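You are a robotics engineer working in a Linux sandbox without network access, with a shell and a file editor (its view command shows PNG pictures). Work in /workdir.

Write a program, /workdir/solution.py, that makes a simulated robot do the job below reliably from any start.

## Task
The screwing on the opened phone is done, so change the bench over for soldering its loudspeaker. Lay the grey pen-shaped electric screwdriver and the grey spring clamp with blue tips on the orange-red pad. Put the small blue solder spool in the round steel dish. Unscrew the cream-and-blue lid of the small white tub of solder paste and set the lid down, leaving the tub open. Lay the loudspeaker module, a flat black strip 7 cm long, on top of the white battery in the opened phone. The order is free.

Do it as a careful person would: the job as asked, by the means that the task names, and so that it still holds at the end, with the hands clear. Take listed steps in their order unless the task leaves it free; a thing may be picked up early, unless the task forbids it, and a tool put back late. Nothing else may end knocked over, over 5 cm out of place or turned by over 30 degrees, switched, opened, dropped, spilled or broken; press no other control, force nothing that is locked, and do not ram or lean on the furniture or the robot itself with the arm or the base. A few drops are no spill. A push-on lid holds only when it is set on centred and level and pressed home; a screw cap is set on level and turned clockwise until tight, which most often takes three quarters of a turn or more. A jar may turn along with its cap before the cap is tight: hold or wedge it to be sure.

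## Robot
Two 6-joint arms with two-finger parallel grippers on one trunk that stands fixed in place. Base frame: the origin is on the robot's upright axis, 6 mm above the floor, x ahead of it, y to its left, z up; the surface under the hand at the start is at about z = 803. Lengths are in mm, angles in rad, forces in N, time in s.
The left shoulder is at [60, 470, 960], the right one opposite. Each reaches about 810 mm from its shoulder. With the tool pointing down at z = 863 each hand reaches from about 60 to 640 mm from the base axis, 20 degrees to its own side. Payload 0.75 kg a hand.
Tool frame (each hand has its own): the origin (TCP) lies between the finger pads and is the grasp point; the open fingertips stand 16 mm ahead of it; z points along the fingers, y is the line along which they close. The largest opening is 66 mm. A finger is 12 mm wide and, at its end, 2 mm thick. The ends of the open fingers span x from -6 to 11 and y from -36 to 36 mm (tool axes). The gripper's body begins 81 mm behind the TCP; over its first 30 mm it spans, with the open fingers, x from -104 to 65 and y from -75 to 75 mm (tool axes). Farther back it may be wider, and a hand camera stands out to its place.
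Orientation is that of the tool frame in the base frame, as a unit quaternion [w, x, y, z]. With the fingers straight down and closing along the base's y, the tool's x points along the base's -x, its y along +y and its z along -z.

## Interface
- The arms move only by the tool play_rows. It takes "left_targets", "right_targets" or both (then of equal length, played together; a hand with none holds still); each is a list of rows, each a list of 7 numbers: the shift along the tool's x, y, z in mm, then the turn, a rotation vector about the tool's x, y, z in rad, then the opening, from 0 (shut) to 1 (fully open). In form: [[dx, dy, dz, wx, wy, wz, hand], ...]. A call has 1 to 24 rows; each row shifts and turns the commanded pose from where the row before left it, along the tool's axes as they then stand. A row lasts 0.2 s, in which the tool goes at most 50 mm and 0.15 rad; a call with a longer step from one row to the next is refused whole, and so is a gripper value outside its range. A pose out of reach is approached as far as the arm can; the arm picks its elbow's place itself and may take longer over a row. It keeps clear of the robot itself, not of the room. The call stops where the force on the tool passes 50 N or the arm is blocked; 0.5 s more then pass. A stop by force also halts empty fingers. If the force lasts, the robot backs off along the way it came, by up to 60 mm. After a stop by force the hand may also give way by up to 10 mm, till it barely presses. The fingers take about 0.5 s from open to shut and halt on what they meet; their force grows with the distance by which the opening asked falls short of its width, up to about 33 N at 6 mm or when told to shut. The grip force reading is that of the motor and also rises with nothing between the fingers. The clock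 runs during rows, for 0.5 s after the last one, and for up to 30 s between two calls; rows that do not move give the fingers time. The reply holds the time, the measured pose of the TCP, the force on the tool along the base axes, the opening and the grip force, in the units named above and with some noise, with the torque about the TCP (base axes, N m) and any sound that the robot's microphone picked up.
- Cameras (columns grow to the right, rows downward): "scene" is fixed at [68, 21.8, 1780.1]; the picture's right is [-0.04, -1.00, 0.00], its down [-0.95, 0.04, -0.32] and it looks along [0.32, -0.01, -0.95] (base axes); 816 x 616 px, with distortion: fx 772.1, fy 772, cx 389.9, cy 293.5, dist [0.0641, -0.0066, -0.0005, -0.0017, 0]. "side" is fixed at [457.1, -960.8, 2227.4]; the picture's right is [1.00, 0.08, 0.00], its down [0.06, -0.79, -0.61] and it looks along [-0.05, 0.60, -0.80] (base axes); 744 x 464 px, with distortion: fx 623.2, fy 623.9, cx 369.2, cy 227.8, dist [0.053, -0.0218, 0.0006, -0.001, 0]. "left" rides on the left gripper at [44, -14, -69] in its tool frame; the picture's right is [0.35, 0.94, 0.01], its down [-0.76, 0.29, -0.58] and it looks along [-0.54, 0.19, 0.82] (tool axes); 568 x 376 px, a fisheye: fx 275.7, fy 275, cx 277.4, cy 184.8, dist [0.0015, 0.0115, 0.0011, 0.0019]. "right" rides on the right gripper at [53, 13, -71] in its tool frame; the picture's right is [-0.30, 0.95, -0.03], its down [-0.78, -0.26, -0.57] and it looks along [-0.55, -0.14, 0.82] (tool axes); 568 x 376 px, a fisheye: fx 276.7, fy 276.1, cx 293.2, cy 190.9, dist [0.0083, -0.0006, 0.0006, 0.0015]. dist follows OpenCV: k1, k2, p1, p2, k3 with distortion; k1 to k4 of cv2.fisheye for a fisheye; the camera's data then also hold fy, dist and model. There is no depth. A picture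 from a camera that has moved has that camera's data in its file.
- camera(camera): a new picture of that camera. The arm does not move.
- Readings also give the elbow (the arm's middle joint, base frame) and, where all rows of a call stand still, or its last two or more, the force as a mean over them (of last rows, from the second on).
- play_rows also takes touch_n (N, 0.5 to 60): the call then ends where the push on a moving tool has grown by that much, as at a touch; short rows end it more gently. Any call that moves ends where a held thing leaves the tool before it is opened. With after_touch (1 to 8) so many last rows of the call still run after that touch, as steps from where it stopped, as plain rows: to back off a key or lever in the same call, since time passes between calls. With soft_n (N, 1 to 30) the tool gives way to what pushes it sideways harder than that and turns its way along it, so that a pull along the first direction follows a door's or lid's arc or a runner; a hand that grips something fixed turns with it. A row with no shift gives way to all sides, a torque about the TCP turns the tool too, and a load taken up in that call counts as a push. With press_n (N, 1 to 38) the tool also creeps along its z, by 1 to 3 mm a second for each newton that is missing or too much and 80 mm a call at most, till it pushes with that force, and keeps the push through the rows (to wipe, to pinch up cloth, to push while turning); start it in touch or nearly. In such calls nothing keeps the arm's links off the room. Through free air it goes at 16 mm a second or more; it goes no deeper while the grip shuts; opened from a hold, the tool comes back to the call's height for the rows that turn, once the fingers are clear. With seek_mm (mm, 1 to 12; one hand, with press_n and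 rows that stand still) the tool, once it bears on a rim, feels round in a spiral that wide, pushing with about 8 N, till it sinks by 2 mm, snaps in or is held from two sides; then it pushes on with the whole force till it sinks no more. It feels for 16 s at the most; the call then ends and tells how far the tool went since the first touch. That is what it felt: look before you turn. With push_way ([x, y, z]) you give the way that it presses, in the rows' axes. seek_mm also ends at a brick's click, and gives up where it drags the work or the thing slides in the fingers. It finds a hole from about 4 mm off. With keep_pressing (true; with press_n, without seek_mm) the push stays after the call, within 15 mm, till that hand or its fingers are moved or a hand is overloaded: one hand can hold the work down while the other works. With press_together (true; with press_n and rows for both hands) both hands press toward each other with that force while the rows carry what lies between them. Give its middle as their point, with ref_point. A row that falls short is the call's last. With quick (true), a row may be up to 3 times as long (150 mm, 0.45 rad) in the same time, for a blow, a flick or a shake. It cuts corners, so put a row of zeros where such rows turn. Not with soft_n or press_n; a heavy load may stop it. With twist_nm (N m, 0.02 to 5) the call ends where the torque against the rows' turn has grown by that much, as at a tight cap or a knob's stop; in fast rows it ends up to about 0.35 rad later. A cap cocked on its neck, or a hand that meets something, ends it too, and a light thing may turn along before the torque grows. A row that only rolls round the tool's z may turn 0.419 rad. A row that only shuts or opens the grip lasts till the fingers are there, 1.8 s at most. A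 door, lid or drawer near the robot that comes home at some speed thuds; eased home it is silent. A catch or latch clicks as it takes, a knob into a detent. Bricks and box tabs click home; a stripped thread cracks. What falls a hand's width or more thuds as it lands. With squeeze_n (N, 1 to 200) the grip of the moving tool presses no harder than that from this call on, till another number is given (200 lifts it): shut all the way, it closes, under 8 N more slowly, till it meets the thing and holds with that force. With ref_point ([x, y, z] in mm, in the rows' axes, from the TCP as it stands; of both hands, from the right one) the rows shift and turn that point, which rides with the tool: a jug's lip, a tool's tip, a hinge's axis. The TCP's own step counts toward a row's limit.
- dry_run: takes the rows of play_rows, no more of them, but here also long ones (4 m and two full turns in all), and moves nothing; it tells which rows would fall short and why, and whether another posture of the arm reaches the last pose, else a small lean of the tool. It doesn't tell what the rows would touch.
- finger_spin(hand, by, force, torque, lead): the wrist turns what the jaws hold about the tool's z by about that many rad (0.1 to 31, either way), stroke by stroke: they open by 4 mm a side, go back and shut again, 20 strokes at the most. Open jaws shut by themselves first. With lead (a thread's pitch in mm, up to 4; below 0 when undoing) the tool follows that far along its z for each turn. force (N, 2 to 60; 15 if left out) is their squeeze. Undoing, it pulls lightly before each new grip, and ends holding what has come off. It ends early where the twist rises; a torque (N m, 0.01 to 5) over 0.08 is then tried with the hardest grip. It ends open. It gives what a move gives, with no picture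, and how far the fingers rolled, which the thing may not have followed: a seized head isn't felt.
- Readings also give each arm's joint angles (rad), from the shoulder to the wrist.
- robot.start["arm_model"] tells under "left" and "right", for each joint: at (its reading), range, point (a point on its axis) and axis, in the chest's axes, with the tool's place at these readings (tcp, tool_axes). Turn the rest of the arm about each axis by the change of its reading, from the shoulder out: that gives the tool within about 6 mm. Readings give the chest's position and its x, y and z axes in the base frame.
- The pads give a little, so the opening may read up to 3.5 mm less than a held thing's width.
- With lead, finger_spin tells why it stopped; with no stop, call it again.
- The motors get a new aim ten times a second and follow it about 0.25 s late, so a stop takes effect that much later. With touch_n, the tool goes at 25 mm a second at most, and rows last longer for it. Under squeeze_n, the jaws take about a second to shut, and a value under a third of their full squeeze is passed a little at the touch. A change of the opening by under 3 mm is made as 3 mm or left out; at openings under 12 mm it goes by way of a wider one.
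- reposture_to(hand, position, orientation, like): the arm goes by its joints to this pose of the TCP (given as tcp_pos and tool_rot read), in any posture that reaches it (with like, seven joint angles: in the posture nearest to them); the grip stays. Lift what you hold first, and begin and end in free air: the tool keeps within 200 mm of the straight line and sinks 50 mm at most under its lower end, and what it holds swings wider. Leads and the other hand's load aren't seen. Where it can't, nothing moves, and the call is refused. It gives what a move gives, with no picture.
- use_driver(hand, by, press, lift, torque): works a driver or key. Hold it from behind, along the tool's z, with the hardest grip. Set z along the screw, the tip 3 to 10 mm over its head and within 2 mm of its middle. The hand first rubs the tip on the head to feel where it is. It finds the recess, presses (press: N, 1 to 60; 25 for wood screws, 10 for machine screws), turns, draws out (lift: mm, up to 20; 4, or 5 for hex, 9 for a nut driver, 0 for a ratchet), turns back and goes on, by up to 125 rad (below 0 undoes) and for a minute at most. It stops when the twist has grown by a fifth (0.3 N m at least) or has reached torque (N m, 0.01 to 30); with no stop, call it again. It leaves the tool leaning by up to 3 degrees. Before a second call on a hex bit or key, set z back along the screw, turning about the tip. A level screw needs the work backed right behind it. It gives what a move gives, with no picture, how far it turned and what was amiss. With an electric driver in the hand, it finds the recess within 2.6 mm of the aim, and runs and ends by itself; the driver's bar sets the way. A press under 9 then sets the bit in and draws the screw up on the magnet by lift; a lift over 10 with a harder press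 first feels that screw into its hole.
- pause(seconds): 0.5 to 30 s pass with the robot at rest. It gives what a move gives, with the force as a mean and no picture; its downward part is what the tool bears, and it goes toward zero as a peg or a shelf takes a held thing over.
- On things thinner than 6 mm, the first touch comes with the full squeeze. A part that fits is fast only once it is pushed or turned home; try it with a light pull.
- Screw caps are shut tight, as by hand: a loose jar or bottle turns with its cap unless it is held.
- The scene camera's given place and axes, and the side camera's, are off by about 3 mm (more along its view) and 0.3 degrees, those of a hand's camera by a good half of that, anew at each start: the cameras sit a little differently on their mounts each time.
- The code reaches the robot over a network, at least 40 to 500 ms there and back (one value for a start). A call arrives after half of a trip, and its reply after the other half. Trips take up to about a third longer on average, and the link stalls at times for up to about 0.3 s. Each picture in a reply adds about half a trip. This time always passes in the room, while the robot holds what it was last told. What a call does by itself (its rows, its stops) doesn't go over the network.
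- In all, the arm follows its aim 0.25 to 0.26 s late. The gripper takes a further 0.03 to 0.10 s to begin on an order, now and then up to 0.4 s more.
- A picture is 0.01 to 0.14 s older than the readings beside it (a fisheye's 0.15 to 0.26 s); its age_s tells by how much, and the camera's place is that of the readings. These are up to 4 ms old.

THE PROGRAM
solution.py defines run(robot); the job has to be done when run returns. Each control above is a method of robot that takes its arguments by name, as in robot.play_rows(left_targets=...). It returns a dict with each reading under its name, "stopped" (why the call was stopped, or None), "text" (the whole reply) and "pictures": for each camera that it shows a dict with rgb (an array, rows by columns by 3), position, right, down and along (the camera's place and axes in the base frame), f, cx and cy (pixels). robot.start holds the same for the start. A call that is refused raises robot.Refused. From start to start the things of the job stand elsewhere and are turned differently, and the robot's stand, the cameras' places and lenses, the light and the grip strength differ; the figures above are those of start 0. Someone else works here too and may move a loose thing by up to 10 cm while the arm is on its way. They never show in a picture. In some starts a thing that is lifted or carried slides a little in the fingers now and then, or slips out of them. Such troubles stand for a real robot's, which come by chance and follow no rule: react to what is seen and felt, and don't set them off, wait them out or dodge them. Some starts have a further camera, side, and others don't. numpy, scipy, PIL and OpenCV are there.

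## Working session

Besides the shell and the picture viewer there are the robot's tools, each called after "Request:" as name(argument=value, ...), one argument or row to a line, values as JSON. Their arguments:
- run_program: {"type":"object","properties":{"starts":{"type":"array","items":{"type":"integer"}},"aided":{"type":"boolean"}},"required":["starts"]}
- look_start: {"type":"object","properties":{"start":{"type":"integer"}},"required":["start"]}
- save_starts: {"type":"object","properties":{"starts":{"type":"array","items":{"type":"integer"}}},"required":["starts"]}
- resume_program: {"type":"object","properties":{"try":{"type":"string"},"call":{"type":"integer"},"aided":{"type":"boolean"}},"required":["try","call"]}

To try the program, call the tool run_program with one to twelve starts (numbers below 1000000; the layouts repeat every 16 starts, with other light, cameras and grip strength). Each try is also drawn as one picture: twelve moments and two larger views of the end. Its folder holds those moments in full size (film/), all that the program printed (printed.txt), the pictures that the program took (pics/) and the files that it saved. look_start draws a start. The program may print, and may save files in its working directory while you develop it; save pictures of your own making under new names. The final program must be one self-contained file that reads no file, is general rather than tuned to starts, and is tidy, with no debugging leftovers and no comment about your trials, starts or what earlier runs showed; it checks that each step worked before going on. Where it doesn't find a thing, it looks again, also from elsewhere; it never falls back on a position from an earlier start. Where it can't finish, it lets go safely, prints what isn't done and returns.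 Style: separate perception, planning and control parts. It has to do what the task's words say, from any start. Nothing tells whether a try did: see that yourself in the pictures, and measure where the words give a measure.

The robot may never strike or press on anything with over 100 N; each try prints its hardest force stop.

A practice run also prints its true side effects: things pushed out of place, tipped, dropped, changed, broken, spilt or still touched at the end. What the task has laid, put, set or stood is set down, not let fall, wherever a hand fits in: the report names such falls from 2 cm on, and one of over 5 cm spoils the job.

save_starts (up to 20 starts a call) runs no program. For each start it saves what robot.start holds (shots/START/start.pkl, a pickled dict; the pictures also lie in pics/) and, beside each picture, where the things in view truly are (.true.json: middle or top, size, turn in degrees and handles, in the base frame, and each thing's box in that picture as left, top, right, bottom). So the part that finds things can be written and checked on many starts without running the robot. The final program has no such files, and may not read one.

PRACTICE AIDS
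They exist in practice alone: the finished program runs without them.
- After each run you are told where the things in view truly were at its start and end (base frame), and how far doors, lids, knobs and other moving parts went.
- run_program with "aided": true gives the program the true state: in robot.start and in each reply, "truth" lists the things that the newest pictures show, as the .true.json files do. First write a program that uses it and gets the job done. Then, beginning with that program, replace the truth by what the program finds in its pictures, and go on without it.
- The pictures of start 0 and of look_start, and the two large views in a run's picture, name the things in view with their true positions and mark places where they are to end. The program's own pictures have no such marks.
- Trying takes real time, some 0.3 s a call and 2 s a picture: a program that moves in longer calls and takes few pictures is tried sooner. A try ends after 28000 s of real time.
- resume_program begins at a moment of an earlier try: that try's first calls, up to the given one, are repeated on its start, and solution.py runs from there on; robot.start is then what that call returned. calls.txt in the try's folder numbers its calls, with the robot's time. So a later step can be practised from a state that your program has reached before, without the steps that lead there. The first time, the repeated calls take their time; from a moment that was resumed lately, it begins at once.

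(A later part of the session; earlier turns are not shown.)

Request:
run_program(
  starts=[92,93,94,95,96,97,98,99,120,121,122,123],
)

```text
start 92: the program ran to its end; ended at 522 s after 199 calls; force stops 0; side effects: none; picture: runs/039_start92/film.png
truly, at the start (base frame, mm): electric screwdriver middle [381.0, -138.0, 825.0], turned -87.0 degrees; heat pad middle [523.0, -75.0, 831.0], turned -95.0 degrees; solder spool middle [318.0, 86.0, 829.0], turned -99.0 degrees; parts dish top [353.0, 321.0, 817.0], turned -96.0 degrees; solder paste tub middle [353.0, 160.0, 824.0], turned -99.0 degrees; loudspeaker module middle [364.0, 48.0, 817.0], turned -5.0 degrees; phone battery middle [328.0, -44.0, 823.0], turned -91.0 degrees; spring clamp middle [313.0, -278.0, 821.0], turned -5.0 degrees; flat screwdriver middle [477.0, 279.0, 842.0], turned -91.0 degrees; red test probe middle [393.0, 40.0, 1041.0], turned 91.0 degrees; tub lid middle [353.0, 160.0, 835.0], turned -99.0 degrees; wire offcut middle [408.0, 217.0, 816.0], turned -129.0 degrees; hex bolt middle [440.0, 166.0, 821.0], turned -87.0 degrees; sprung jaw middle [474.0, 228.0, 828.0], slid to -0.0 (shut 0.0, open 16.0); plastic washer middle [404.0, 150.0, 817.0], turned -83.0 degrees; plastic block middle [469.0, 165.0, 818.0], turned -95.0 degrees
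truly, at the end (base frame, mm): electric screwdriver middle [521.0, -68.0, 841.0], turned -140.0 degrees; heat pad middle [524.0, -75.0, 831.0], turned -95.0 degrees; solder spool middle [368.0, 317.0, 834.0], turned -84.0 degrees; parts dish top [358.0, 319.0, 817.0], turned -96.0 degrees; solder paste tub middle [354.0, 156.0, 824.0], turned -99.0 degrees; loudspeaker module middle [324.0, -46.0, 827.0], turned -92.0 degrees; phone battery middle [326.0, -45.0, 823.0], turned -91.0 degrees; spring clamp middle [540.0, -108.0, 838.0], turned 39.0 degrees; alcohol sprayer middle [300.0, -441.0, 832.0], turned -3.0 degrees; spray trigger middle [280.0, -485.0, 827.0], turned to -0.0 degrees (shut 0.0, open 22.0); long driver bit middle [267.0, -380.0, 817.0], turned -41.0 degrees; orange pliers middle [387.0, -540.0, 819.0], turned -9.0 degrees; cotton bud middle [289.0, -372.0, 817.0], turned -32.0 degrees; pliers arm middle [392.0, -551.0, 819.0], turned to -0.0 degrees (shut 0.0, open 28.0); white cable middle [415.0, -412.0, 820.0]; yellow toothbrush middle [376.0, -357.0, 821.0], turned -13.0 degrees
truly, parts that move: sprung jaw slides from 0 (shut) to 16 (open) mm: -0 at the start, -0 to -0 on the way, -0 at the end; tighten button slides from 0 (shut) to 1 (open) mm: -0 at the start, -0 to -0 on the way, -0 at the end; loosen button slides from 0 (shut) to 1 (open) mm: -0 at the start, -0 to -0 on the way, -0 at the end; screwdriver bit turns from 0 (shut) to 360 (open) degrees: -0 at the start, -0 to -0 on the way, -0 at the end; spray trigger turns from 0 (shut) to 22 (open) degrees: -0 at the start, -0 to -0 on the way, -0 at the end; pliers arm turns from 0 (shut) to 28 (open) degrees: -0 at the start, -0 to -0 on the way, -0 at the end; clamp arm turns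 from 0 (shut) to 26 (open) degrees: -0 at the start, -0 to -0 on the way, -0 at the end; tweezers leg turns from 0 (shut) to 4 (open) degrees: -0 at the start, -0 to -0 on the way, -0 at the end
The bench is changed over.

start 93: the program ran to its end; ended at 568 s after 195 calls; force stops 0; side effects: none; picture: runs/039_start93/film.png
truly, at the start (base frame, mm): electric screwdriver middle [403.0, -48.0, 807.0], turned -78.0 degrees; heat pad middle [530.0, 35.0, 813.0], turned -85.0 degrees; solder spool middle [292.0, 174.0, 811.0], turned 11.0 degrees; parts dish top [311.0, 391.0, 799.0], turned -101.0 degrees; solder paste tub middle [304.0, 248.0, 806.0], turned -91.0 degrees; loudspeaker module middle [357.0, 128.0, 799.0], turned 5.0 degrees; phone battery middle [336.0, 33.0, 805.0], turned -81.0 degrees; spring clamp middle [344.0, -193.0, 803.0], turned 0.0 degrees; tighten button middle [403.0, -45.0, 817.0], slid to -0.0 (shut 0.0, open 1.0); loosen button middle [407.0, -61.0, 816.0], slid to -0.0 (shut 0.0, open 1.0); red test probe middle [386.0, 125.0, 1019.0], turned 106.0 degrees; opened phone middle [338.0, 20.0, 805.0], turned -81.0 degrees; padded envelope middle [344.0, 1.0, 798.0], turned -97.0 degrees; screwdriver bit middle [385.0, 35.0, 808.0], turned to -0.0 degrees (shut 0.0, open 360.0); lint-free wipe middle [355.0, -135.0, 800.0], its own corners [[308.0, -107.0, 798.0], [319.0, -177.0, 798.0], [402.0, -163.0, 798.0], [391.0, -98.0, 798.0]], 100% lying open; heat-shrink sleeve middle [481.0, -58.0, 819.0], turned -124.0 degrees
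truly, at the end (base frame, mm): electric screwdriver middle [519.0, 32.0, 824.0], turned -130.0 degrees; heat pad middle [529.0, 37.0, 813.0], turned -85.0 degrees; solder spool middle [308.0, 400.0, 815.0], turned 28.0 degrees; parts dish top [312.0, 392.0, 799.0], turned -101.0 degrees; solder paste tub middle [304.0, 248.0, 806.0], turned -91.0 degrees; loudspeaker module middle [334.0, 33.0, 809.0], turned 98.0 degrees; phone battery middle [338.0, 32.0, 805.0], turned -81.0 degrees; spring clamp middle [557.0, 4.0, 819.0], turned -121.0 degrees; spray trigger middle [362.0, -399.0, 809.0], turned to -0.0 degrees (shut 0.0, open 22.0); parts dish middle [312.0, 392.0, 808.0], turned -101.0 degrees; alcohol sprayer middle [374.0, -354.0, 814.0], turned 6.0 degrees; long driver bit middle [329.0, -328.0, 799.0], turned -29.0 degrees; pliers arm middle [480.0, -445.0, 802.0], turned to 0.0 degrees (shut 0.0, open 28.0); orange pliers middle [474.0, -435.0, 801.0], turned 0.0 degrees; tub lid middle [300.0, 304.0, 799.0], turned 150.0 degrees; 9 V battery middle [505.0, -524.0, 823.0], turned -62.0 degrees
truly, parts that move: tighten button slides from 0 (shut) to 1 (open) mm: -0 at the start, -0 to -0 on the way, -0 at the end; loosen button slides from 0 (shut) to 1 (open) mm: -0 at the start, -0 to -0 on the way, -0 at the end; screwdriver bit turns from 0 (shut) to 360 (open) degrees: -0 at the start, -0 to -0 on the way, -0 at the end; spray trigger turns from 0 (shut) to 22 (open) degrees: -0 at the start, -0 to -0 on the way, -0 at the end; pliers arm turns from 0 (shut) to 28 (open) degrees: 0 at the start, 0 to 0 on the way, 0 at the end; sprung jaw slides from 0 (shut) to 15 (open) mm: -0 at the start, -0 to -0 on the way, -0 at the end; clamp arm turns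 from 0 (shut) to 26 (open) degrees: -0 at the start, -0 to -0 on the way, -0 at the end; tweezers leg turns from 0 (shut) to 4 (open) degrees: -0 at the start, -0 to -0 on the way, -0 at the end
The bench is changed over.

start 94: the program ran to its end; ended at 702 s after 253 calls; force stops 0; side effects: none; picture: runs/039_start94/film.png
truly, at the start (base frame, mm): electric screwdriver middle [362.0, -56.0, 744.0], turned -86.0 degrees; heat pad middle [488.0, 5.0, 749.0], turned -93.0 degrees; solder spool middle [319.0, 170.0, 748.0], turned 101.0 degrees; parts dish top [316.0, 324.0, 737.0], turned -78.0 degrees; solder paste tub middle [329.0, 224.0, 743.0], turned -81.0 degrees; loudspeaker module middle [341.0, 112.0, 736.0], turned -3.0 degrees; phone battery middle [310.0, 27.0, 742.0], turned -89.0 degrees; spring clamp middle [289.0, -181.0, 740.0], turned -8.0 degrees; tighten button middle [362.0, -52.0, 753.0], slid to -0.0 (shut 0.0, open 1.0); loosen button middle [363.0, -68.0, 752.0], slid to -0.0 (shut 0.0, open 1.0); opened phone middle [310.0, 15.0, 741.0], turned -89.0 degrees; padded envelope middle [314.0, -3.0, 736.0], turned -104.0 degrees; red test probe middle [367.0, 105.0, 939.0], turned 97.0 degrees; lint-free wipe middle [306.0, -129.0, 737.0], its own corners [[267.0, -98.0, 735.0], [269.0, -163.0, 735.0], [346.0, -161.0, 735.0], [345.0, -100.0, 735.0]], 100% lying open; screwdriver bit middle [356.0, 23.0, 745.0], turned to 0.0 degrees (shut 0.0, open 360.0); focus knob middle [487.0, 144.0, 1056.0], turned to -0.0 degrees (shut -150.0, open 150.0)
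truly, at the end (base frame, mm): electric screwdriver middle [488.0, -2.0, 759.0], turned -140.0 degrees; heat pad middle [488.0, 5.0, 749.0], turned -93.0 degrees; solder spool middle [310.0, 316.0, 752.0], turned 140.0 degrees; parts dish top [315.0, 321.0, 737.0], turned -78.0 degrees; solder paste tub middle [329.0, 225.0, 746.0], turned -77.0 degrees; loudspeaker module middle [308.0, 25.0, 745.0], turned 91.0 degrees; phone battery middle [310.0, 27.0, 742.0], turned -89.0 degrees; spring clamp middle [455.0, 24.0, 756.0], turned -132.0 degrees; 9 V battery middle [405.0, -507.0, 758.0], turned -65.0 degrees; spray trigger middle [280.0, -371.0, 745.0], turned to -0.0 degrees (shut 0.0, open 22.0); pliers arm middle [382.0, -428.0, 739.0], turned to -0.0 degrees (shut 0.0, open 28.0); orange pliers middle [378.0, -418.0, 738.0], turned -8.0 degrees; button middle [380.0, -653.0, 786.0], slid to -0.0 (shut 0.0, open 1.0); alcohol sprayer middle [296.0, -331.0, 750.0], turned -1.0 degrees; logic board middle [298.0, -637.0, 736.0], turned -60.0 degrees; parts dish middle [315.0, 321.0, 744.0], turned -78.0 degrees
truly, parts that move: tighten button slides from 0 (shut) to 1 (open) mm: -0 at the start, -0 to -0 on the way, -0 at the end; loosen button slides from 0 (shut) to 1 (open) mm: -0 at the start, -0 to -0 on the way, -0 at the end; screwdriver bit turns from 0 (shut) to 360 (open) degrees: 0 at the start, 0 to 0 on the way, 0 at the end; focus knob turns from -150 (shut) to 150 (open) degrees: -0 at the start, -0 to -0 on the way, -0 at the end; clamp arm turns from 0 (shut) to 26 (open) degrees: -0 at the start, -0 to -0 on the way, -0 at the end; spray trigger turns from 0 (shut) to 22 (open) degrees: -0 at the start, -0 to -0 on the way, -0 at the end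; pliers arm turns from 0 (shut) to 28 (open) degrees: -0 at the start, -0 to -0 on the way, -0 at the end; button slides from 0 (shut) to 1 (open) mm: -0 at the start, -0 to -0 on the way, -0 at the end
Trying to open the tub and set its lid down: stopped in row 7 (left hand): the held thing left the tool; the commanded pose is now the measured one.
Trying to open the tub and set its lid down: the lid was not found.
Trying to open the tub and set its lid down: the lid was not found.
Not done: open the tub and set its lid down.

start 95: the program ran to its end; ended at 583 s after 196 calls; force stops 0; side effects: none; picture: runs/039_start95/film.png
truly, at the start (base frame, mm): electric screwdriver middle [337.0, -93.0, 757.0], turned -81.0 degrees; heat pad middle [458.0, -22.0, 763.0], turned -88.0 degrees; solder spool middle [268.0, 174.0, 761.0], turned -86.0 degrees; parts dish top [290.0, 304.0, 750.0], turned -96.0 degrees; solder paste tub middle [259.0, 95.0, 757.0], turned -70.0 degrees; loudspeaker module middle [302.0, 73.0, 750.0], turned 2.0 degrees; phone battery middle [279.0, -14.0, 756.0], turned -84.0 degrees; spring clamp middle [275.0, -225.0, 754.0], turned -3.0 degrees; red test probe middle [329.0, 68.0, 954.0], turned 98.0 degrees; red pliers middle [477.0, 371.0, 752.0], turned -139.0 degrees; red jumper lead middle [434.0, 329.0, 755.0]; pliers arm middle [465.0, 376.0, 752.0], turned to -0.0 degrees (shut 0.0, open 28.0); tin lid middle [464.0, 318.0, 751.0], turned -74.0 degrees; microscope head middle [369.0, 78.0, 1071.0], slid to -0.0 (shut -19.0, open 19.0); flat screwdriver middle [380.0, 292.0, 773.0], turned -85.0 degrees; board holder middle [408.0, 245.0, 758.0], turned -1.0 degrees
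truly, at the end (base frame, mm): electric screwdriver middle [451.0, -27.0, 773.0], turned -130.0 degrees; heat pad middle [458.0, -22.0, 763.0], turned -88.0 degrees; solder spool middle [302.0, 302.0, 764.0], turned -96.0 degrees; parts dish top [293.0, 304.0, 750.0], turned -94.0 degrees; solder paste tub middle [254.0, 93.0, 757.0], turned -71.0 degrees; loudspeaker module middle [276.0, -10.0, 759.0], turned 95.0 degrees; phone battery middle [279.0, -14.0, 756.0], turned -84.0 degrees; spring clamp middle [497.0, -42.0, 769.0], turned -120.0 degrees; spray trigger middle [281.0, -416.0, 760.0], turned to -0.0 degrees (shut 0.0, open 22.0); 9 V battery middle [413.0, -535.0, 772.0], turned -68.0 degrees; pliers arm middle [388.0, -464.0, 752.0], turned to 0.0 degrees (shut 0.0, open 28.0); alcohol sprayer middle [294.0, -375.0, 764.0], turned 4.0 degrees; orange pliers middle [383.0, -455.0, 752.0], turned -3.0 degrees; large USB connector middle [449.0, -439.0, 752.0], turned -13.0 degrees; white cable middle [392.0, -343.0, 756.0]; parts dish middle [293.0, 304.0, 757.0], turned -94.0 degrees
truly, parts that move: pliers arm turns from 0 (shut) to 28 (open) degrees: -0 at the start, -0 to -0 on the way, 0 at the end; microscope head slides from -19 (shut) to 19 (open) mm: -0 at the start, -0 to -0 on the way, -0 at the end; loosen button slides from 0 (shut) to 1 (open) mm: -0 at the start, -0 to -0 on the way, -0 at the end; tighten button slides from 0 (shut) to 1 (open) mm: -0 at the start, -0 to -0 on the way, -0 at the end; screwdriver bit turns from 0 (shut) to 360 (open) degrees: 0 at the start, 0 to 0 on the way, -0 at the end; spray trigger turns from 0 (shut) to 22 (open) degrees: -0 at the start, -0 to -0 on the way, -0 at the end; clamp arm turns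 from 0 (shut) to 26 (open) degrees: -0 at the start, -0 to -0 on the way, -0 at the end; tweezers leg turns from 0 (shut) to 4 (open) degrees: -0 at the start, -0 to -0 on the way, -0 at the end
The bench is changed over.

start 96: the program ran to its end; ended at 510 s after 191 calls; force stops 0; side effects: none; picture: runs/039_start96/film.png
truly, at the start (base frame, mm): electric screwdriver middle [413.0, -95.0, 812.0], turned -80.0 degrees; heat pad middle [545.0, -15.0, 819.0], turned -87.0 degrees; solder spool middle [339.0, 233.0, 816.0], turned -147.0 degrees; parts dish top [338.0, 329.0, 805.0], turned -74.0 degrees; solder paste tub middle [358.0, 116.0, 812.0], turned -82.0 degrees; loudspeaker module middle [373.0, 86.0, 805.0], turned 2.0 degrees; phone battery middle [349.0, -10.0, 810.0], turned -84.0 degrees; spring clamp middle [348.0, -240.0, 810.0], turned -2.0 degrees; red test probe middle [402.0, 81.0, 1027.0], turned 108.0 degrees; tighten button middle [414.0, -92.0, 822.0], slid to -0.0 (shut 0.0, open 1.0); loosen button middle [416.0, -108.0, 822.0], slid to -0.0 (shut 0.0, open 1.0); opened phone middle [350.0, -23.0, 810.0], turned -84.0 degrees; padded envelope middle [356.0, -43.0, 804.0], turned -99.0 degrees; screwdriver bit middle [398.0, -10.0, 813.0], turned to -0.0 degrees (shut 0.0, open 360.0); lint-free wipe middle [361.0, -182.0, 806.0], its own corners [[315.0, -151.0, 803.0], [323.0, -223.0, 803.0], [408.0, -212.0, 803.0], [400.0, -145.0, 803.0]], 100% lying open; microscope head middle [446.0, 92.0, 1156.0], slid to -0.0 (shut -21.0, open 21.0)
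truly, at the end (base frame, mm): electric screwdriver middle [536.0, -19.0, 829.0], turned -131.0 degrees; heat pad middle [545.0, -15.0, 819.0], turned -88.0 degrees; solder spool middle [349.0, 319.0, 821.0], turned -136.0 degrees; parts dish top [342.0, 326.0, 805.0], turned -74.0 degrees; solder paste tub middle [352.0, 141.0, 812.0], turned -82.0 degrees; loudspeaker module middle [344.0, -9.0, 815.0], turned 90.0 degrees; phone battery middle [349.0, -8.0, 810.0], turned -84.0 degrees; spring clamp middle [576.0, -47.0, 826.0], turned -130.0 degrees; spray trigger middle [358.0, -449.0, 815.0], turned to -0.0 degrees (shut 0.0, open 22.0); alcohol sprayer middle [372.0, -403.0, 820.0], turned 4.0 degrees; long driver bit middle [332.0, -347.0, 805.0], turned -34.0 degrees; cotton bud middle [353.0, -336.0, 805.0], turned -25.0 degrees; parts dish middle [342.0, 326.0, 813.0], turned -74.0 degrees; pliers arm middle [476.0, -500.0, 807.0], turned to -0.0 degrees (shut 0.0, open 28.0); orange pliers middle [470.0, -490.0, 807.0], turned -2.0 degrees; thin rubber ring middle [321.0, -279.0, 804.0], turned -88.0 degrees
truly, parts that move: tighten button slides from 0 (shut) to 1 (open) mm: -0 at the start, -0 to -0 on the way, -0 at the end; loosen button slides from 0 (shut) to 1 (open) mm: -0 at the start, -0 to -0 on the way, -0 at the end; screwdriver bit turns from 0 (shut) to 360 (open) degrees: -0 at the start, -0 to -0 on the way, -0 at the end; microscope head slides from -21 (shut) to 21 (open) mm: -0 at the start, -0 to -0 on the way, -0 at the end; spray trigger turns from 0 (shut) to 22 (open) degrees: -0 at the start, -0 to -0 on the way, -0 at the end; pliers arm turns from 0 (shut) to 28 (open) degrees: -0 at the start, -0 to -0 on the way, -0 at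 the end; sprung jaw slides from 0 (shut) to 15 (open) mm: -0 at the start, -0 to -0 on the way, -0 at the end; clamp arm turns from 0 (shut) to 26 (open) degrees: -0 at the start, -0 to -0 on the way, -0 at the end
The bench is changed over.

start 97: the program ran to its end; ended at 520 s after 192 calls; force stops 0; side effects: none; picture: runs/039_start97/film.png
truly, at the start (base frame, mm): electric screwdriver middle [338.0, -78.0, 783.0], turned -85.0 degrees; heat pad middle [472.0, -12.0, 789.0], turned -93.0 degrees; solder spool middle [302.0, 230.0, 787.0], turned 52.0 degrees; parts dish top [318.0, 340.0, 776.0], turned -105.0 degrees; solder paste tub middle [305.0, 172.0, 783.0], turned -96.0 degrees; loudspeaker module middle [315.0, 100.0, 776.0], turned -3.0 degrees; phone battery middle [283.0, 10.0, 781.0], turned -90.0 degrees; spring clamp middle [263.0, -216.0, 780.0], turned -3.0 degrees; red test probe middle [343.0, 93.0, 990.0], turned 101.0 degrees; tighten button middle [339.0, -74.0, 793.0], slid to -0.0 (shut 0.0, open 1.0); opened phone middle [283.0, -4.0, 781.0], turned -89.0 degrees; screwdriver bit middle [331.0, 5.0, 784.0], turned to 0.0 degrees (shut 0.0, open 360.0); loosen button middle [340.0, -90.0, 793.0], slid to -0.0 (shut 0.0, open 1.0); padded envelope middle [287.0, -23.0, 775.0], turned -104.0 degrees; microscope head middle [386.0, 99.0, 1114.0], slid to -0.0 (shut -20.0, open 20.0); focus knob middle [470.0, 135.0, 1114.0], turned to -0.0 degrees (shut -150.0, open 150.0)
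truly, at the end (base frame, mm): electric screwdriver middle [468.0, -6.0, 799.0], turned -140.0 degrees; heat pad middle [472.0, -12.0, 789.0], turned -93.0 degrees; solder spool middle [307.0, 337.0, 791.0], turned 87.0 degrees; parts dish top [316.0, 339.0, 776.0], turned -106.0 degrees; solder paste tub middle [305.0, 169.0, 783.0], turned -97.0 degrees; loudspeaker module middle [285.0, 10.0, 785.0], turned 93.0 degrees; phone battery middle [285.0, 9.0, 781.0], turned -89.0 degrees; spring clamp middle [485.0, -40.0, 796.0], turned 40.0 degrees; 9 V battery middle [376.0, -554.0, 799.0], turned -93.0 degrees; spray trigger middle [252.0, -412.0, 784.0], turned to -0.0 degrees (shut 0.0, open 22.0); pliers arm middle [363.0, -472.0, 778.0], turned to 0.0 degrees (shut 0.0, open 28.0); orange pliers middle [358.0, -461.0, 778.0], turned -7.0 degrees; alcohol sprayer middle [268.0, -369.0, 788.0], turned 0.0 degrees; parts dish middle [316.0, 339.0, 784.0], turned -106.0 degrees; large USB connector middle [439.0, -431.0, 778.0], turned -23.0 degrees; cotton bud middle [240.0, -339.0, 776.0], turned -70.0 degrees
truly, parts that move: tighten button slides from 0 (shut) to 1 (open) mm: -0 at the start, -0 to -0 on the way, -0 at the end; screwdriver bit turns from 0 (shut) to 360 (open) degrees: 0 at the start, 0 to 0 on the way, 0 at the end; loosen button slides from 0 (shut) to 1 (open) mm: -0 at the start, -0 to -0 on the way, -0 at the end; microscope head slides from -20 (shut) to 20 (open) mm: -0 at the start, -0 to -0 on the way, -0 at the end; focus knob turns from -150 (shut) to 150 (open) degrees: -0 at the start, -0 to -0 on the way, -0 at the end; pliers arm turns from 0 (shut) to 28 (open) degrees: 0 at the start, 0 to 0 on the way, 0 at the end; spray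 trigger turns from 0 (shut) to 22 (open) degrees: -0 at the start, -0 to -0 on the way, -0 at the end; sprung jaw slides from 0 (shut) to 15 (open) mm: -0 at the start, -0 to -0 on the way, -0 at the end
The bench is changed over.

start 98: the program ran to its end; ended at 494 s after 187 calls; force stops 0; side effects: none; picture: runs/039_start98/film.png
truly, at the start (base frame, mm): electric screwdriver middle [372.0, -131.0, 749.0], turned -79.0 degrees; heat pad middle [492.0, -55.0, 755.0], turned -87.0 degrees; solder spool middle [315.0, 94.0, 753.0], turned 77.0 degrees; parts dish top [301.0, 259.0, 742.0], turned -79.0 degrees; solder paste tub middle [301.0, 140.0, 749.0], turned -81.0 degrees; loudspeaker module middle [332.0, 34.0, 742.0], turned 3.0 degrees; phone battery middle [312.0, -53.0, 747.0], turned -83.0 degrees; spring clamp middle [315.0, -264.0, 746.0], turned -1.0 degrees; red test probe middle [360.0, 31.0, 946.0], turned 114.0 degrees; focus knob middle [475.0, 83.0, 1064.0], turned to -0.0 degrees (shut -150.0, open 150.0); microscope head middle [400.0, 41.0, 1064.0], slid to -0.0 (shut -19.0, open 19.0); flat screwdriver middle [404.0, 256.0, 765.0], turned -83.0 degrees; hex bolt middle [386.0, 150.0, 746.0], turned -79.0 degrees; tub lid middle [301.0, 140.0, 759.0], turned -81.0 degrees; plastic block middle [412.0, 153.0, 744.0], turned -87.0 degrees; wire offcut middle [360.0, 156.0, 741.0], turned -132.0 degrees
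truly, at the end (base frame, mm): electric screwdriver middle [489.0, -63.0, 765.0], turned -130.0 degrees; heat pad middle [493.0, -56.0, 755.0], turned -87.0 degrees; solder spool middle [293.0, 249.0, 757.0], turned 126.0 degrees; parts dish top [301.0, 255.0, 742.0], turned -77.0 degrees; solder paste tub middle [302.0, 140.0, 749.0], turned -82.0 degrees; loudspeaker module middle [313.0, -52.0, 751.0], turned -49.0 degrees; phone battery middle [313.0, -52.0, 747.0], turned -83.0 degrees; spring clamp middle [520.0, -80.0, 761.0], turned 50.0 degrees; spray trigger middle [327.0, -455.0, 751.0], turned to -0.0 degrees (shut 0.0, open 22.0); alcohol sprayer middle [339.0, -413.0, 756.0], turned 5.0 degrees; long driver bit middle [301.0, -363.0, 742.0], turned -33.0 degrees; cotton bud middle [320.0, -352.0, 742.0], turned -24.0 degrees; orange pliers middle [430.0, -491.0, 744.0], turned -1.0 degrees; pliers arm middle [436.0, -501.0, 745.0], turned to -0.0 degrees (shut 0.0, open 28.0); white cable middle [426.0, -383.0, 745.0]; 9 V battery middle [470.0, -580.0, 764.0], turned -93.0 degrees
truly, parts that move: focus knob turns from -150 (shut) to 150 (open) degrees: -0 at the start, -0 to -0 on the way, -0 at the end; microscope head slides from -19 (shut) to 19 (open) mm: -0 at the start, -0 to -0 on the way, -0 at the end; loosen button slides from 0 (shut) to 1 (open) mm: -0 at the start, -0 to -0 on the way, -0 at the end; tighten button slides from 0 (shut) to 1 (open) mm: -0 at the start, -0 to -0 on the way, -0 at the end; spray trigger turns from 0 (shut) to 22 (open) degrees: -0 at the start, -0 to -0 on the way, -0 at the end; pliers arm turns from 0 (shut) to 28 (open) degrees: -0 at the start, -0 to -0 on the way, -0 at the end; sprung jaw slides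 from 0 (shut) to 14 (open) mm: -0 at the start, -0 to -0 on the way, -0 at the end; clamp arm turns from 0 (shut) to 26 (open) degrees: -0 at the start, -0 to -0 on the way, -0 at the end
The bench is changed over.

start 99: the program ran to its end; ended at 546 s after 203 calls; force stops 0; side effects: none; picture: runs/039_start99/film.png
truly, at the start (base frame, mm): electric screwdriver middle [367.0, -111.0, 824.0], turned -84.0 degrees; heat pad middle [504.0, -40.0, 830.0], turned -91.0 degrees; solder spool middle [321.0, 208.0, 828.0], turned 47.0 degrees; parts dish top [314.0, 340.0, 816.0], turned -79.0 degrees; solder paste tub middle [316.0, 132.0, 823.0], turned -100.0 degrees; loudspeaker module middle [339.0, 73.0, 816.0], turned -2.0 degrees; phone battery middle [308.0, -22.0, 822.0], turned -88.0 degrees; spring clamp middle [296.0, -256.0, 820.0], turned -10.0 degrees; red test probe middle [368.0, 66.0, 1039.0], turned 102.0 degrees; tighten button middle [368.0, -107.0, 834.0], slid to -0.0 (shut 0.0, open 1.0); microscope head middle [413.0, 74.0, 1169.0], slid to -0.0 (shut -21.0, open 21.0); loosen button middle [369.0, -124.0, 834.0], slid to -0.0 (shut 0.0, open 1.0); screwdriver bit middle [358.0, -25.0, 825.0], turned to -0.0 degrees (shut 0.0, open 360.0); opened phone middle [308.0, -36.0, 822.0], turned -88.0 degrees; padded envelope middle [313.0, -55.0, 815.0], turned -103.0 degrees; focus knob middle [499.0, 113.0, 1169.0], turned to -0.0 degrees (shut -150.0, open 150.0)
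truly, at the end (base frame, mm): electric screwdriver middle [493.0, -45.0, 841.0], turned -130.0 degrees; heat pad middle [503.0, -38.0, 830.0], turned -91.0 degrees; solder spool middle [307.0, 343.0, 832.0], turned 54.0 degrees; parts dish top [314.0, 340.0, 816.0], turned -80.0 degrees; solder paste tub middle [299.0, 147.0, 823.0], turned -82.0 degrees; loudspeaker module middle [304.0, -22.0, 826.0], turned 87.0 degrees; phone battery middle [306.0, -20.0, 822.0], turned -88.0 degrees; spring clamp middle [521.0, -75.0, 837.0], turned 39.0 degrees; spray trigger middle [287.0, -461.0, 826.0], turned to -0.0 degrees (shut 0.0, open 22.0); alcohol sprayer middle [304.0, -417.0, 831.0], turned 0.0 degrees; orange pliers middle [396.0, -510.0, 819.0], turned -6.0 degrees; pliers arm middle [402.0, -521.0, 819.0], turned to -0.0 degrees (shut 0.0, open 28.0); long driver bit middle [268.0, -358.0, 816.0], turned -38.0 degrees; parts dish middle [314.0, 340.0, 825.0], turned -80.0 degrees; cotton bud middle [290.0, -348.0, 816.0], turned -29.0 degrees; 9 V battery middle [418.0, -602.0, 840.0], turned -94.0 degrees
truly, parts that move: tighten button slides from 0 (shut) to 1 (open) mm: -0 at the start, -0 to -0 on the way, -0 at the end; microscope head slides from -21 (shut) to 21 (open) mm: -0 at the start, -0 to -0 on the way, -0 at the end; loosen button slides from 0 (shut) to 1 (open) mm: -0 at the start, -0 to -0 on the way, -0 at the end; screwdriver bit turns from 0 (shut) to 360 (open) degrees: -0 at the start, -0 to -0 on the way, -0 at the end; focus knob turns from -150 (shut) to 150 (open) degrees: -0 at the start, -0 to -0 on the way, -0 at the end; spray trigger turns from 0 (shut) to 22 (open) degrees: -0 at the start, -0 to -0 on the way, -0 at the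 end; pliers arm turns from 0 (shut) to 28 (open) degrees: -0 at the start, -0 to -0 on the way, -0 at the end; sprung jaw slides from 0 (shut) to 16 (open) mm: -0 at the start, -0 to -0 on the way, -0 at the end
Trying to open the tub and set its lid down: stopped in row 11 (left hand): the held thing left the tool; the commanded pose is now the measured one.
The bench is changed over.

start 120: the program ran to its end; ended at 489 s after 187 calls; force stops 0; side effects: none; picture: runs/039_start120/film.png
truly, at the start (base frame, mm): electric screwdriver middle [336.0, -86.0, 804.0], turned -84.0 degrees; heat pad middle [469.0, -18.0, 810.0], turned -92.0 degrees; solder spool middle [273.0, 141.0, 809.0], turned 73.0 degrees; parts dish top [293.0, 355.0, 797.0], turned -92.0 degrees; solder paste tub middle [295.0, 211.0, 803.0], turned -81.0 degrees; loudspeaker module middle [309.0, 92.0, 796.0], turned -2.0 degrees; phone battery middle [278.0, 0.0, 802.0], turned -88.0 degrees; spring clamp middle [262.0, -223.0, 801.0], turned -6.0 degrees; red test probe middle [337.0, 86.0, 1013.0], turned 92.0 degrees; tighten button middle [336.0, -83.0, 814.0], slid to -0.0 (shut 0.0, open 1.0); loosen button middle [338.0, -99.0, 813.0], slid to -0.0 (shut 0.0, open 1.0); heat-shrink sleeve middle [411.0, -104.0, 815.0], turned -131.0 degrees; screwdriver bit middle [327.0, -3.0, 805.0], turned to 0.0 degrees (shut 0.0, open 360.0); padded envelope middle [283.0, -32.0, 795.0], turned -103.0 degrees; opened phone middle [279.0, -13.0, 802.0], turned -88.0 degrees; lint-free wipe middle [279.0, -167.0, 797.0], its own corners [[236.0, -135.0, 795.0], [239.0, -204.0, 795.0], [322.0, -199.0, 795.0], [319.0, -134.0, 795.0]], 100% lying open
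truly, at the end (base frame, mm): electric screwdriver middle [465.0, -13.0, 820.0], turned -140.0 degrees; heat pad middle [469.0, -18.0, 810.0], turned -92.0 degrees; solder spool middle [285.0, 345.0, 813.0], turned 101.0 degrees; parts dish top [293.0, 353.0, 797.0], turned -92.0 degrees; solder paste tub middle [296.0, 210.0, 803.0], turned -82.0 degrees; loudspeaker module middle [278.0, 2.0, 806.0], turned 93.0 degrees; phone battery middle [277.0, 1.0, 802.0], turned -88.0 degrees; spring clamp middle [491.0, -47.0, 817.0], turned 40.0 degrees; spray trigger middle [257.0, -426.0, 806.0], turned to -0.0 degrees (shut 0.0, open 22.0); pliers arm middle [368.0, -484.0, 799.0], turned to 0.0 degrees (shut 0.0, open 28.0); orange pliers middle [363.0, -474.0, 798.0], turned -6.0 degrees; alcohol sprayer middle [273.0, -383.0, 811.0], turned 0.0 degrees; 9 V battery middle [386.0, -577.0, 819.0], turned -118.0 degrees; parts dish middle [293.0, 353.0, 805.0], turned -92.0 degrees; long driver bit middle [239.0, -326.0, 796.0], turned -38.0 degrees; cotton bud middle [260.0, -316.0, 796.0], turned -29.0 degrees
truly, parts that move: tighten button slides from 0 (shut) to 1 (open) mm: -0 at the start, -0 to -0 on the way, -0 at the end; loosen button slides from 0 (shut) to 1 (open) mm: -0 at the start, -0 to -0 on the way, -0 at the end; screwdriver bit turns from 0 (shut) to 360 (open) degrees: 0 at the start, 0 to 0 on the way, -0 at the end; spray trigger turns from 0 (shut) to 22 (open) degrees: -0 at the start, -0 to -0 on the way, -0 at the end; pliers arm turns from 0 (shut) to 28 (open) degrees: 0 at the start, 0 to 0 on the way, 0 at the end; sprung jaw slides from 0 (shut) to 16 (open) mm: -0 at the start, -0 to -0 on the way, -0 at the end; clamp arm turns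 from 0 (shut) to 26 (open) degrees: -0 at the start, -0 to -0 on the way, -0 at the end; tweezers leg turns from 0 (shut) to 4 (open) degrees: -0 at the start, -0 to -0 on the way, -0 at the end
The bench is changed over.

start 121: the program ran to its end; ended at 521 s after 192 calls; force stops 0; side effects: none; picture: runs/039_start121/film.png
truly, at the start (base frame, mm): electric screwdriver middle [430.0, -87.0, 737.0], turned -76.0 degrees; heat pad middle [542.0, -8.0, 742.0], turned -84.0 degrees; solder spool middle [344.0, 109.0, 741.0], turned 122.0 degrees; parts dish top [348.0, 295.0, 730.0], turned -88.0 degrees; solder paste tub middle [363.0, 181.0, 736.0], turned -91.0 degrees; loudspeaker module middle [382.0, 72.0, 730.0], turned 6.0 degrees; phone battery middle [367.0, -15.0, 735.0], turned -80.0 degrees; spring clamp middle [380.0, -226.0, 733.0], turned 4.0 degrees; red test probe middle [409.0, 69.0, 928.0], turned 96.0 degrees; microscope head middle [448.0, 82.0, 1043.0], slid to -0.0 (shut -19.0, open 19.0); focus knob middle [519.0, 126.0, 1043.0], turned to -0.0 degrees (shut -150.0, open 150.0); loosen button middle [433.0, -98.0, 745.0], slid to -0.0 (shut 0.0, open 1.0); tighten button middle [430.0, -84.0, 746.0], slid to -0.0 (shut 0.0, open 1.0); lint-free wipe middle [388.0, -167.0, 731.0], its own corners [[345.0, -143.0, 728.0], [357.0, -206.0, 728.0], [432.0, -191.0, 728.0], [420.0, -132.0, 728.0]], 100% lying open; clamp arm middle [388.0, -234.0, 734.0], turned to -0.0 degrees (shut 0.0, open 26.0); small USB connector middle [452.0, -203.0, 731.0], turned 116.0 degrees
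truly, at the end (base frame, mm): electric screwdriver middle [541.0, -12.0, 752.0], turned -130.0 degrees; heat pad middle [543.0, -9.0, 742.0], turned -84.0 degrees; solder spool middle [344.0, 282.0, 745.0], turned 142.0 degrees; parts dish top [349.0, 290.0, 730.0], turned -88.0 degrees; solder paste tub middle [363.0, 180.0, 736.0], turned -91.0 degrees; loudspeaker module middle [363.0, -11.0, 739.0], turned 66.0 degrees; phone battery middle [365.0, -15.0, 735.0], turned -80.0 degrees; spring clamp middle [513.0, 0.0, 749.0], turned -141.0 degrees; spray trigger middle [402.0, -405.0, 739.0], turned to -0.0 degrees (shut 0.0, open 22.0); alcohol sprayer middle [411.0, -364.0, 743.0], turned 8.0 degrees; parts dish middle [349.0, 290.0, 738.0], turned -88.0 degrees; long driver bit middle [372.0, -316.0, 730.0], turned -30.0 degrees; cotton bud middle [390.0, -305.0, 730.0], turned -21.0 degrees; 9 V battery middle [524.0, -516.0, 751.0], turned -119.0 degrees; pliers arm middle [510.0, -443.0, 732.0], turned to -0.0 degrees (shut 0.0, open 28.0); pliers arm middle [517.0, 379.0, 732.0], turned to 0.0 degrees (shut 0.0, open 28.0)
truly, parts that move: microscope head slides from -19 (shut) to 19 (open) mm: -0 at the start, -0 to -0 on the way, -0 at the end; focus knob turns from -150 (shut) to 150 (open) degrees: -0 at the start, -0 to -0 on the way, -0 at the end; loosen button slides from 0 (shut) to 1 (open) mm: -0 at the start, -0 to -0 on the way, -0 at the end; tighten button slides from 0 (shut) to 1 (open) mm: -0 at the start, -0 to -0 on the way, -0 at the end; clamp arm turns from 0 (shut) to 26 (open) degrees: -0 at the start, -0 to -0 on the way, -0 at the end; spray trigger turns from 0 (shut) to 22 (open) degrees: -0 at the start, -0 to -0 on the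 way, -0 at the end; pliers arm turns from 0 (shut) to 28 (open) degrees: -0 at the start, -0 to -0 on the way, -0 at the end; sprung jaw slides from 0 (shut) to 14 (open) mm: -0 at the start, -0 to -0 on the way, -0 at the end
The bench is changed over.

start 122: the program ran to its end; ended at 530 s after 189 calls; force stops 0; side effects: none; picture: runs/039_start122/film.png
truly, at the start (base frame, mm): electric screwdriver middle [394.0, -98.0, 814.0], turned -81.0 degrees; heat pad middle [526.0, -20.0, 820.0], turned -88.0 degrees; solder spool middle [316.0, 209.0, 818.0], turned -118.0 degrees; parts dish top [322.0, 319.0, 806.0], turned -102.0 degrees; solder paste tub middle [337.0, 145.0, 813.0], turned -100.0 degrees; loudspeaker module middle [356.0, 82.0, 806.0], turned 2.0 degrees; phone battery middle [331.0, -13.0, 812.0], turned -84.0 degrees; spring clamp middle [328.0, -241.0, 811.0], turned -3.0 degrees; red test probe middle [385.0, 77.0, 1027.0], turned 105.0 degrees; microscope head middle [429.0, 87.0, 1155.0], slid to -0.0 (shut -21.0, open 21.0); opened phone middle [332.0, -26.0, 812.0], turned -84.0 degrees; padded envelope middle [337.0, -46.0, 805.0], turned -99.0 degrees; tighten button middle [394.0, -95.0, 824.0], slid to -0.0 (shut 0.0, open 1.0); screwdriver bit middle [380.0, -14.0, 815.0], turned to 0.0 degrees (shut 0.0, open 360.0); loosen button middle [397.0, -111.0, 824.0], slid to -0.0 (shut 0.0, open 1.0); focus knob middle [512.0, 130.0, 1155.0], turned to -0.0 degrees (shut -150.0, open 150.0)
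truly, at the end (base frame, mm): electric screwdriver middle [521.0, -38.0, 831.0], turned -141.0 degrees; heat pad middle [526.0, -20.0, 820.0], turned -88.0 degrees; solder spool middle [335.0, 310.0, 822.0], turned -114.0 degrees; parts dish top [327.0, 316.0, 806.0], turned -103.0 degrees; solder paste tub middle [336.0, 145.0, 813.0], turned -100.0 degrees; loudspeaker module middle [332.0, -15.0, 816.0], turned 92.0 degrees; phone battery middle [333.0, -14.0, 812.0], turned -84.0 degrees; spring clamp middle [501.0, 5.0, 828.0], turned 20.0 degrees; spray trigger middle [335.0, -449.0, 816.0], turned to -0.0 degrees (shut 0.0, open 22.0); alcohol sprayer middle [349.0, -404.0, 821.0], turned 4.0 degrees; long driver bit middle [310.0, -348.0, 806.0], turned -35.0 degrees; parts dish middle [327.0, 316.0, 815.0], turned -103.0 degrees; cotton bud middle [331.0, -337.0, 806.0], turned -26.0 degrees; pliers arm middle [452.0, -501.0, 809.0], turned to -0.0 degrees (shut 0.0, open 28.0); orange pliers middle [446.0, -490.0, 808.0], turned -3.0 degrees; 9 V battery middle [482.0, -596.0, 830.0], turned -78.0 degrees
truly, parts that move: microscope head slides from -21 (shut) to 21 (open) mm: -0 at the start, -0 to -0 on the way, -0 at the end; tighten button slides from 0 (shut) to 1 (open) mm: -0 at the start, -0 to -0 on the way, -0 at the end; screwdriver bit turns from 0 (shut) to 360 (open) degrees: 0 at the start, 0 to 0 on the way, -0 at the end; loosen button slides from 0 (shut) to 1 (open) mm: -0 at the start, -0 to -0 on the way, -0 at the end; focus knob turns from -150 (shut) to 150 (open) degrees: -0 at the start, -0 to -0 on the way, -0 at the end; spray trigger turns from 0 (shut) to 22 (open) degrees: -0 at the start, -0 to -0 on the way, -0 at the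 end; pliers arm turns from 0 (shut) to 28 (open) degrees: -0 at the start, -0 to -0 on the way, -0 at the end; sprung jaw slides from 0 (shut) to 16 (open) mm: -0 at the start, -0 to -0 on the way, -0 at the end
The bench is changed over.

start 123: the program ran to its end; ended at 505 s after 196 calls; force stops 0; side effects: none; picture: runs/039_start123/film.png
truly, at the start (base frame, mm): electric screwdriver middle [431.0, -121.0, 726.0], turned -82.0 degrees; heat pad middle [550.0, -54.0, 732.0], turned -89.0 degrees; solder spool middle [358.0, 78.0, 731.0], turned 5.0 degrees; parts dish top [370.0, 249.0, 720.0], turned -101.0 degrees; solder paste tub middle [374.0, 150.0, 726.0], turned -89.0 degrees; loudspeaker module middle [399.0, 40.0, 720.0], turned 1.0 degrees; phone battery middle [376.0, -43.0, 725.0], turned -85.0 degrees; spring clamp middle [369.0, -248.0, 724.0], turned -4.0 degrees; microscope head middle [465.0, 44.0, 1031.0], slid to -0.0 (shut -19.0, open 19.0); red test probe middle [426.0, 35.0, 917.0], turned 114.0 degrees; focus knob middle [540.0, 81.0, 1031.0], turned to -0.0 degrees (shut -150.0, open 150.0); loosen button middle [433.0, -133.0, 735.0], slid to -0.0 (shut 0.0, open 1.0); tighten button middle [431.0, -118.0, 735.0], slid to -0.0 (shut 0.0, open 1.0); lint-free wipe middle [382.0, -197.0, 720.0], its own corners [[342.0, -169.0, 718.0], [348.0, -232.0, 718.0], [423.0, -224.0, 718.0], [417.0, -165.0, 718.0]], 100% lying open; clamp arm middle [378.0, -258.0, 724.0], turned to -0.0 degrees (shut 0.0, open 26.0); small USB connector middle [423.0, -248.0, 721.0], turned 109.0 degrees
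truly, at the end (base frame, mm): electric screwdriver middle [551.0, -65.0, 741.0], turned -141.0 degrees; heat pad middle [550.0, -54.0, 732.0], turned -89.0 degrees; solder spool middle [363.0, 255.0, 735.0], turned 25.0 degrees; parts dish top [369.0, 250.0, 720.0], turned -101.0 degrees; solder paste tub middle [373.0, 148.0, 726.0], turned -90.0 degrees; loudspeaker module middle [379.0, -42.0, 728.0], turned -41.0 degrees; phone battery middle [375.0, -42.0, 725.0], turned -85.0 degrees; spring clamp middle [518.0, -45.0, 739.0], turned -130.0 degrees; spray trigger middle [371.0, -433.0, 727.0], turned to -0.0 degrees (shut 0.0, open 22.0); alcohol sprayer middle [384.0, -393.0, 731.0], turned 4.0 degrees; long driver bit middle [347.0, -381.0, 719.0], turned -62.0 degrees; cotton bud middle [363.0, -374.0, 720.0], turned -71.0 degrees; pliers arm middle [476.0, -482.0, 722.0], turned to 0.0 degrees (shut 0.0, open 28.0); orange pliers middle [471.0, -473.0, 721.0], turned -4.0 degrees; 9 V battery middle [506.0, -556.0, 741.0], turned -112.0 degrees; white cable middle [466.0, -365.0, 723.0]
truly, parts that move: microscope head slides from -19 (shut) to 19 (open) mm: -0 at the start, -0 to -0 on the way, -0 at the end; focus knob turns from -150 (shut) to 150 (open) degrees: -0 at the start, -0 to -0 on the way, -0 at the end; loosen button slides from 0 (shut) to 1 (open) mm: -0 at the start, -0 to -0 on the way, -0 at the end; tighten button slides from 0 (shut) to 1 (open) mm: -0 at the start, -0 to -0 on the way, -0 at the end; clamp arm turns from 0 (shut) to 26 (open) degrees: -0 at the start, -0 to -0 on the way, -0 at the end; spray trigger turns from 0 (shut) to 22 (open) degrees: -0 at the start, -0 to -0 on the way, -0 at the end; pliers arm turns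 from 0 (shut) to 28 (open) degrees: 0 at the start, 0 to 0 on the way, 0 at the end; sprung jaw slides from 0 (shut) to 14 (open) mm: -0 at the start, -0 to -0 on the way, -0 at the end
The bench is changed over.
```

```bash
cd /workdir; grep -n -i "tub\|lid\|top \|TROUBLE" runs/039_start94/trace.txt | head -70; ls runs/039_start94 | head -30
```

```text
45:40  locate tub ['s', 'r', 'r'] (array([331.2, 224.9, 736.1]), 300, 0.91, 0.91) 0.9s
127:95 STEP open the tub and set its lid down
136:101  locate tub ['l'] (array([330.7, 224.8, 735.9]), 301, 0.906, 0.92) 0.7s
137:101 approach tub left cost 1 [-0. -0. 14.] yaw -140 pitch 0 goal [330.7 224.8 735.9]
142:105  grip (np.float64(34.78907058939193), 200, 'tub') 33.4 22.6 [331.1 225.5 749.3]
160:119  grip (np.float64(31.708788297622856), 200, 'tub') 30.4 22.9 [314.1 168.  763.7]
168:125  grip (np.float64(34.78907058939193), 200, 'tub') 33.4 23.3 [313.7 169.9 780.3]
169:125 top tub [1.8 0.1 0.2]
179:135  grip (np.float64(34.78907058939193), 200, 'tub') 33.2 23.0 [310.2 174.8 784.5]
180:135 top tub [-0.   0.6  0.3]
186:140 TROUBLE stopped in row 7 (left hand): the held thing left the tool; the commanded pose is now the measured one
195:150  grip (np.float64(34.78907058939193), 20, 'open tub') 31.1 18.4 [312.2 170.7 778.1]
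196:150 top open tub [ 1.2  0.6 -1.4]
203:155 TROUBLE no free way for the left arm
213:165  locate lid ['l'] None 0.3s
214:165  locate lid ['l'] None 0.4s
220:167  locate lid ['s'] None 0.1s
224:170  locate lid ['l'] None 0.4s
228:173  locate lid ['l'] None 0.4s
232:176  locate lid ['l'] None 0.4s
236:179  locate lid ['l'] None 0.3s
240:183  locate lid ['l'] None 0.4s
246:187  locate lid ['r'] None 0.2s
250:190  locate lid ['r'] None 0.0s
254:194  locate lid ['r'] None 0.1s
257:196  locate lid ['s', 'l', 'l'] None 5.3s
258:196 TROUBLE the lid was not found
302:222 STEP open the tub and set its lid down
306:223  locate lid ['s'] None 0.1s
310:226  locate lid ['l'] None 0.4s
314:229  locate lid ['l'] None 0.4s
318:232  locate lid ['l'] None 0.4s
322:235  locate lid ['l'] None 0.4s
326:239  locate lid ['l'] None 0.4s
332:243  locate lid ['r'] None 0.2s
336:246  locate lid ['r'] None 0.0s
340:250  locate lid ['r'] None 0.1s
343:252  locate lid ['s', 'l', 'l'] None 5.5s
344:252 TROUBLE the lid was not found
bench.pkl
calls.txt
film
film.png
follow.pkl
log.pkl
pics
printed.txt
solution.py
st_196.pkl
st_222.pkl
st_40.pkl
st_61.pkl
st_78.pkl
st_95.pkl
trace.txt
```

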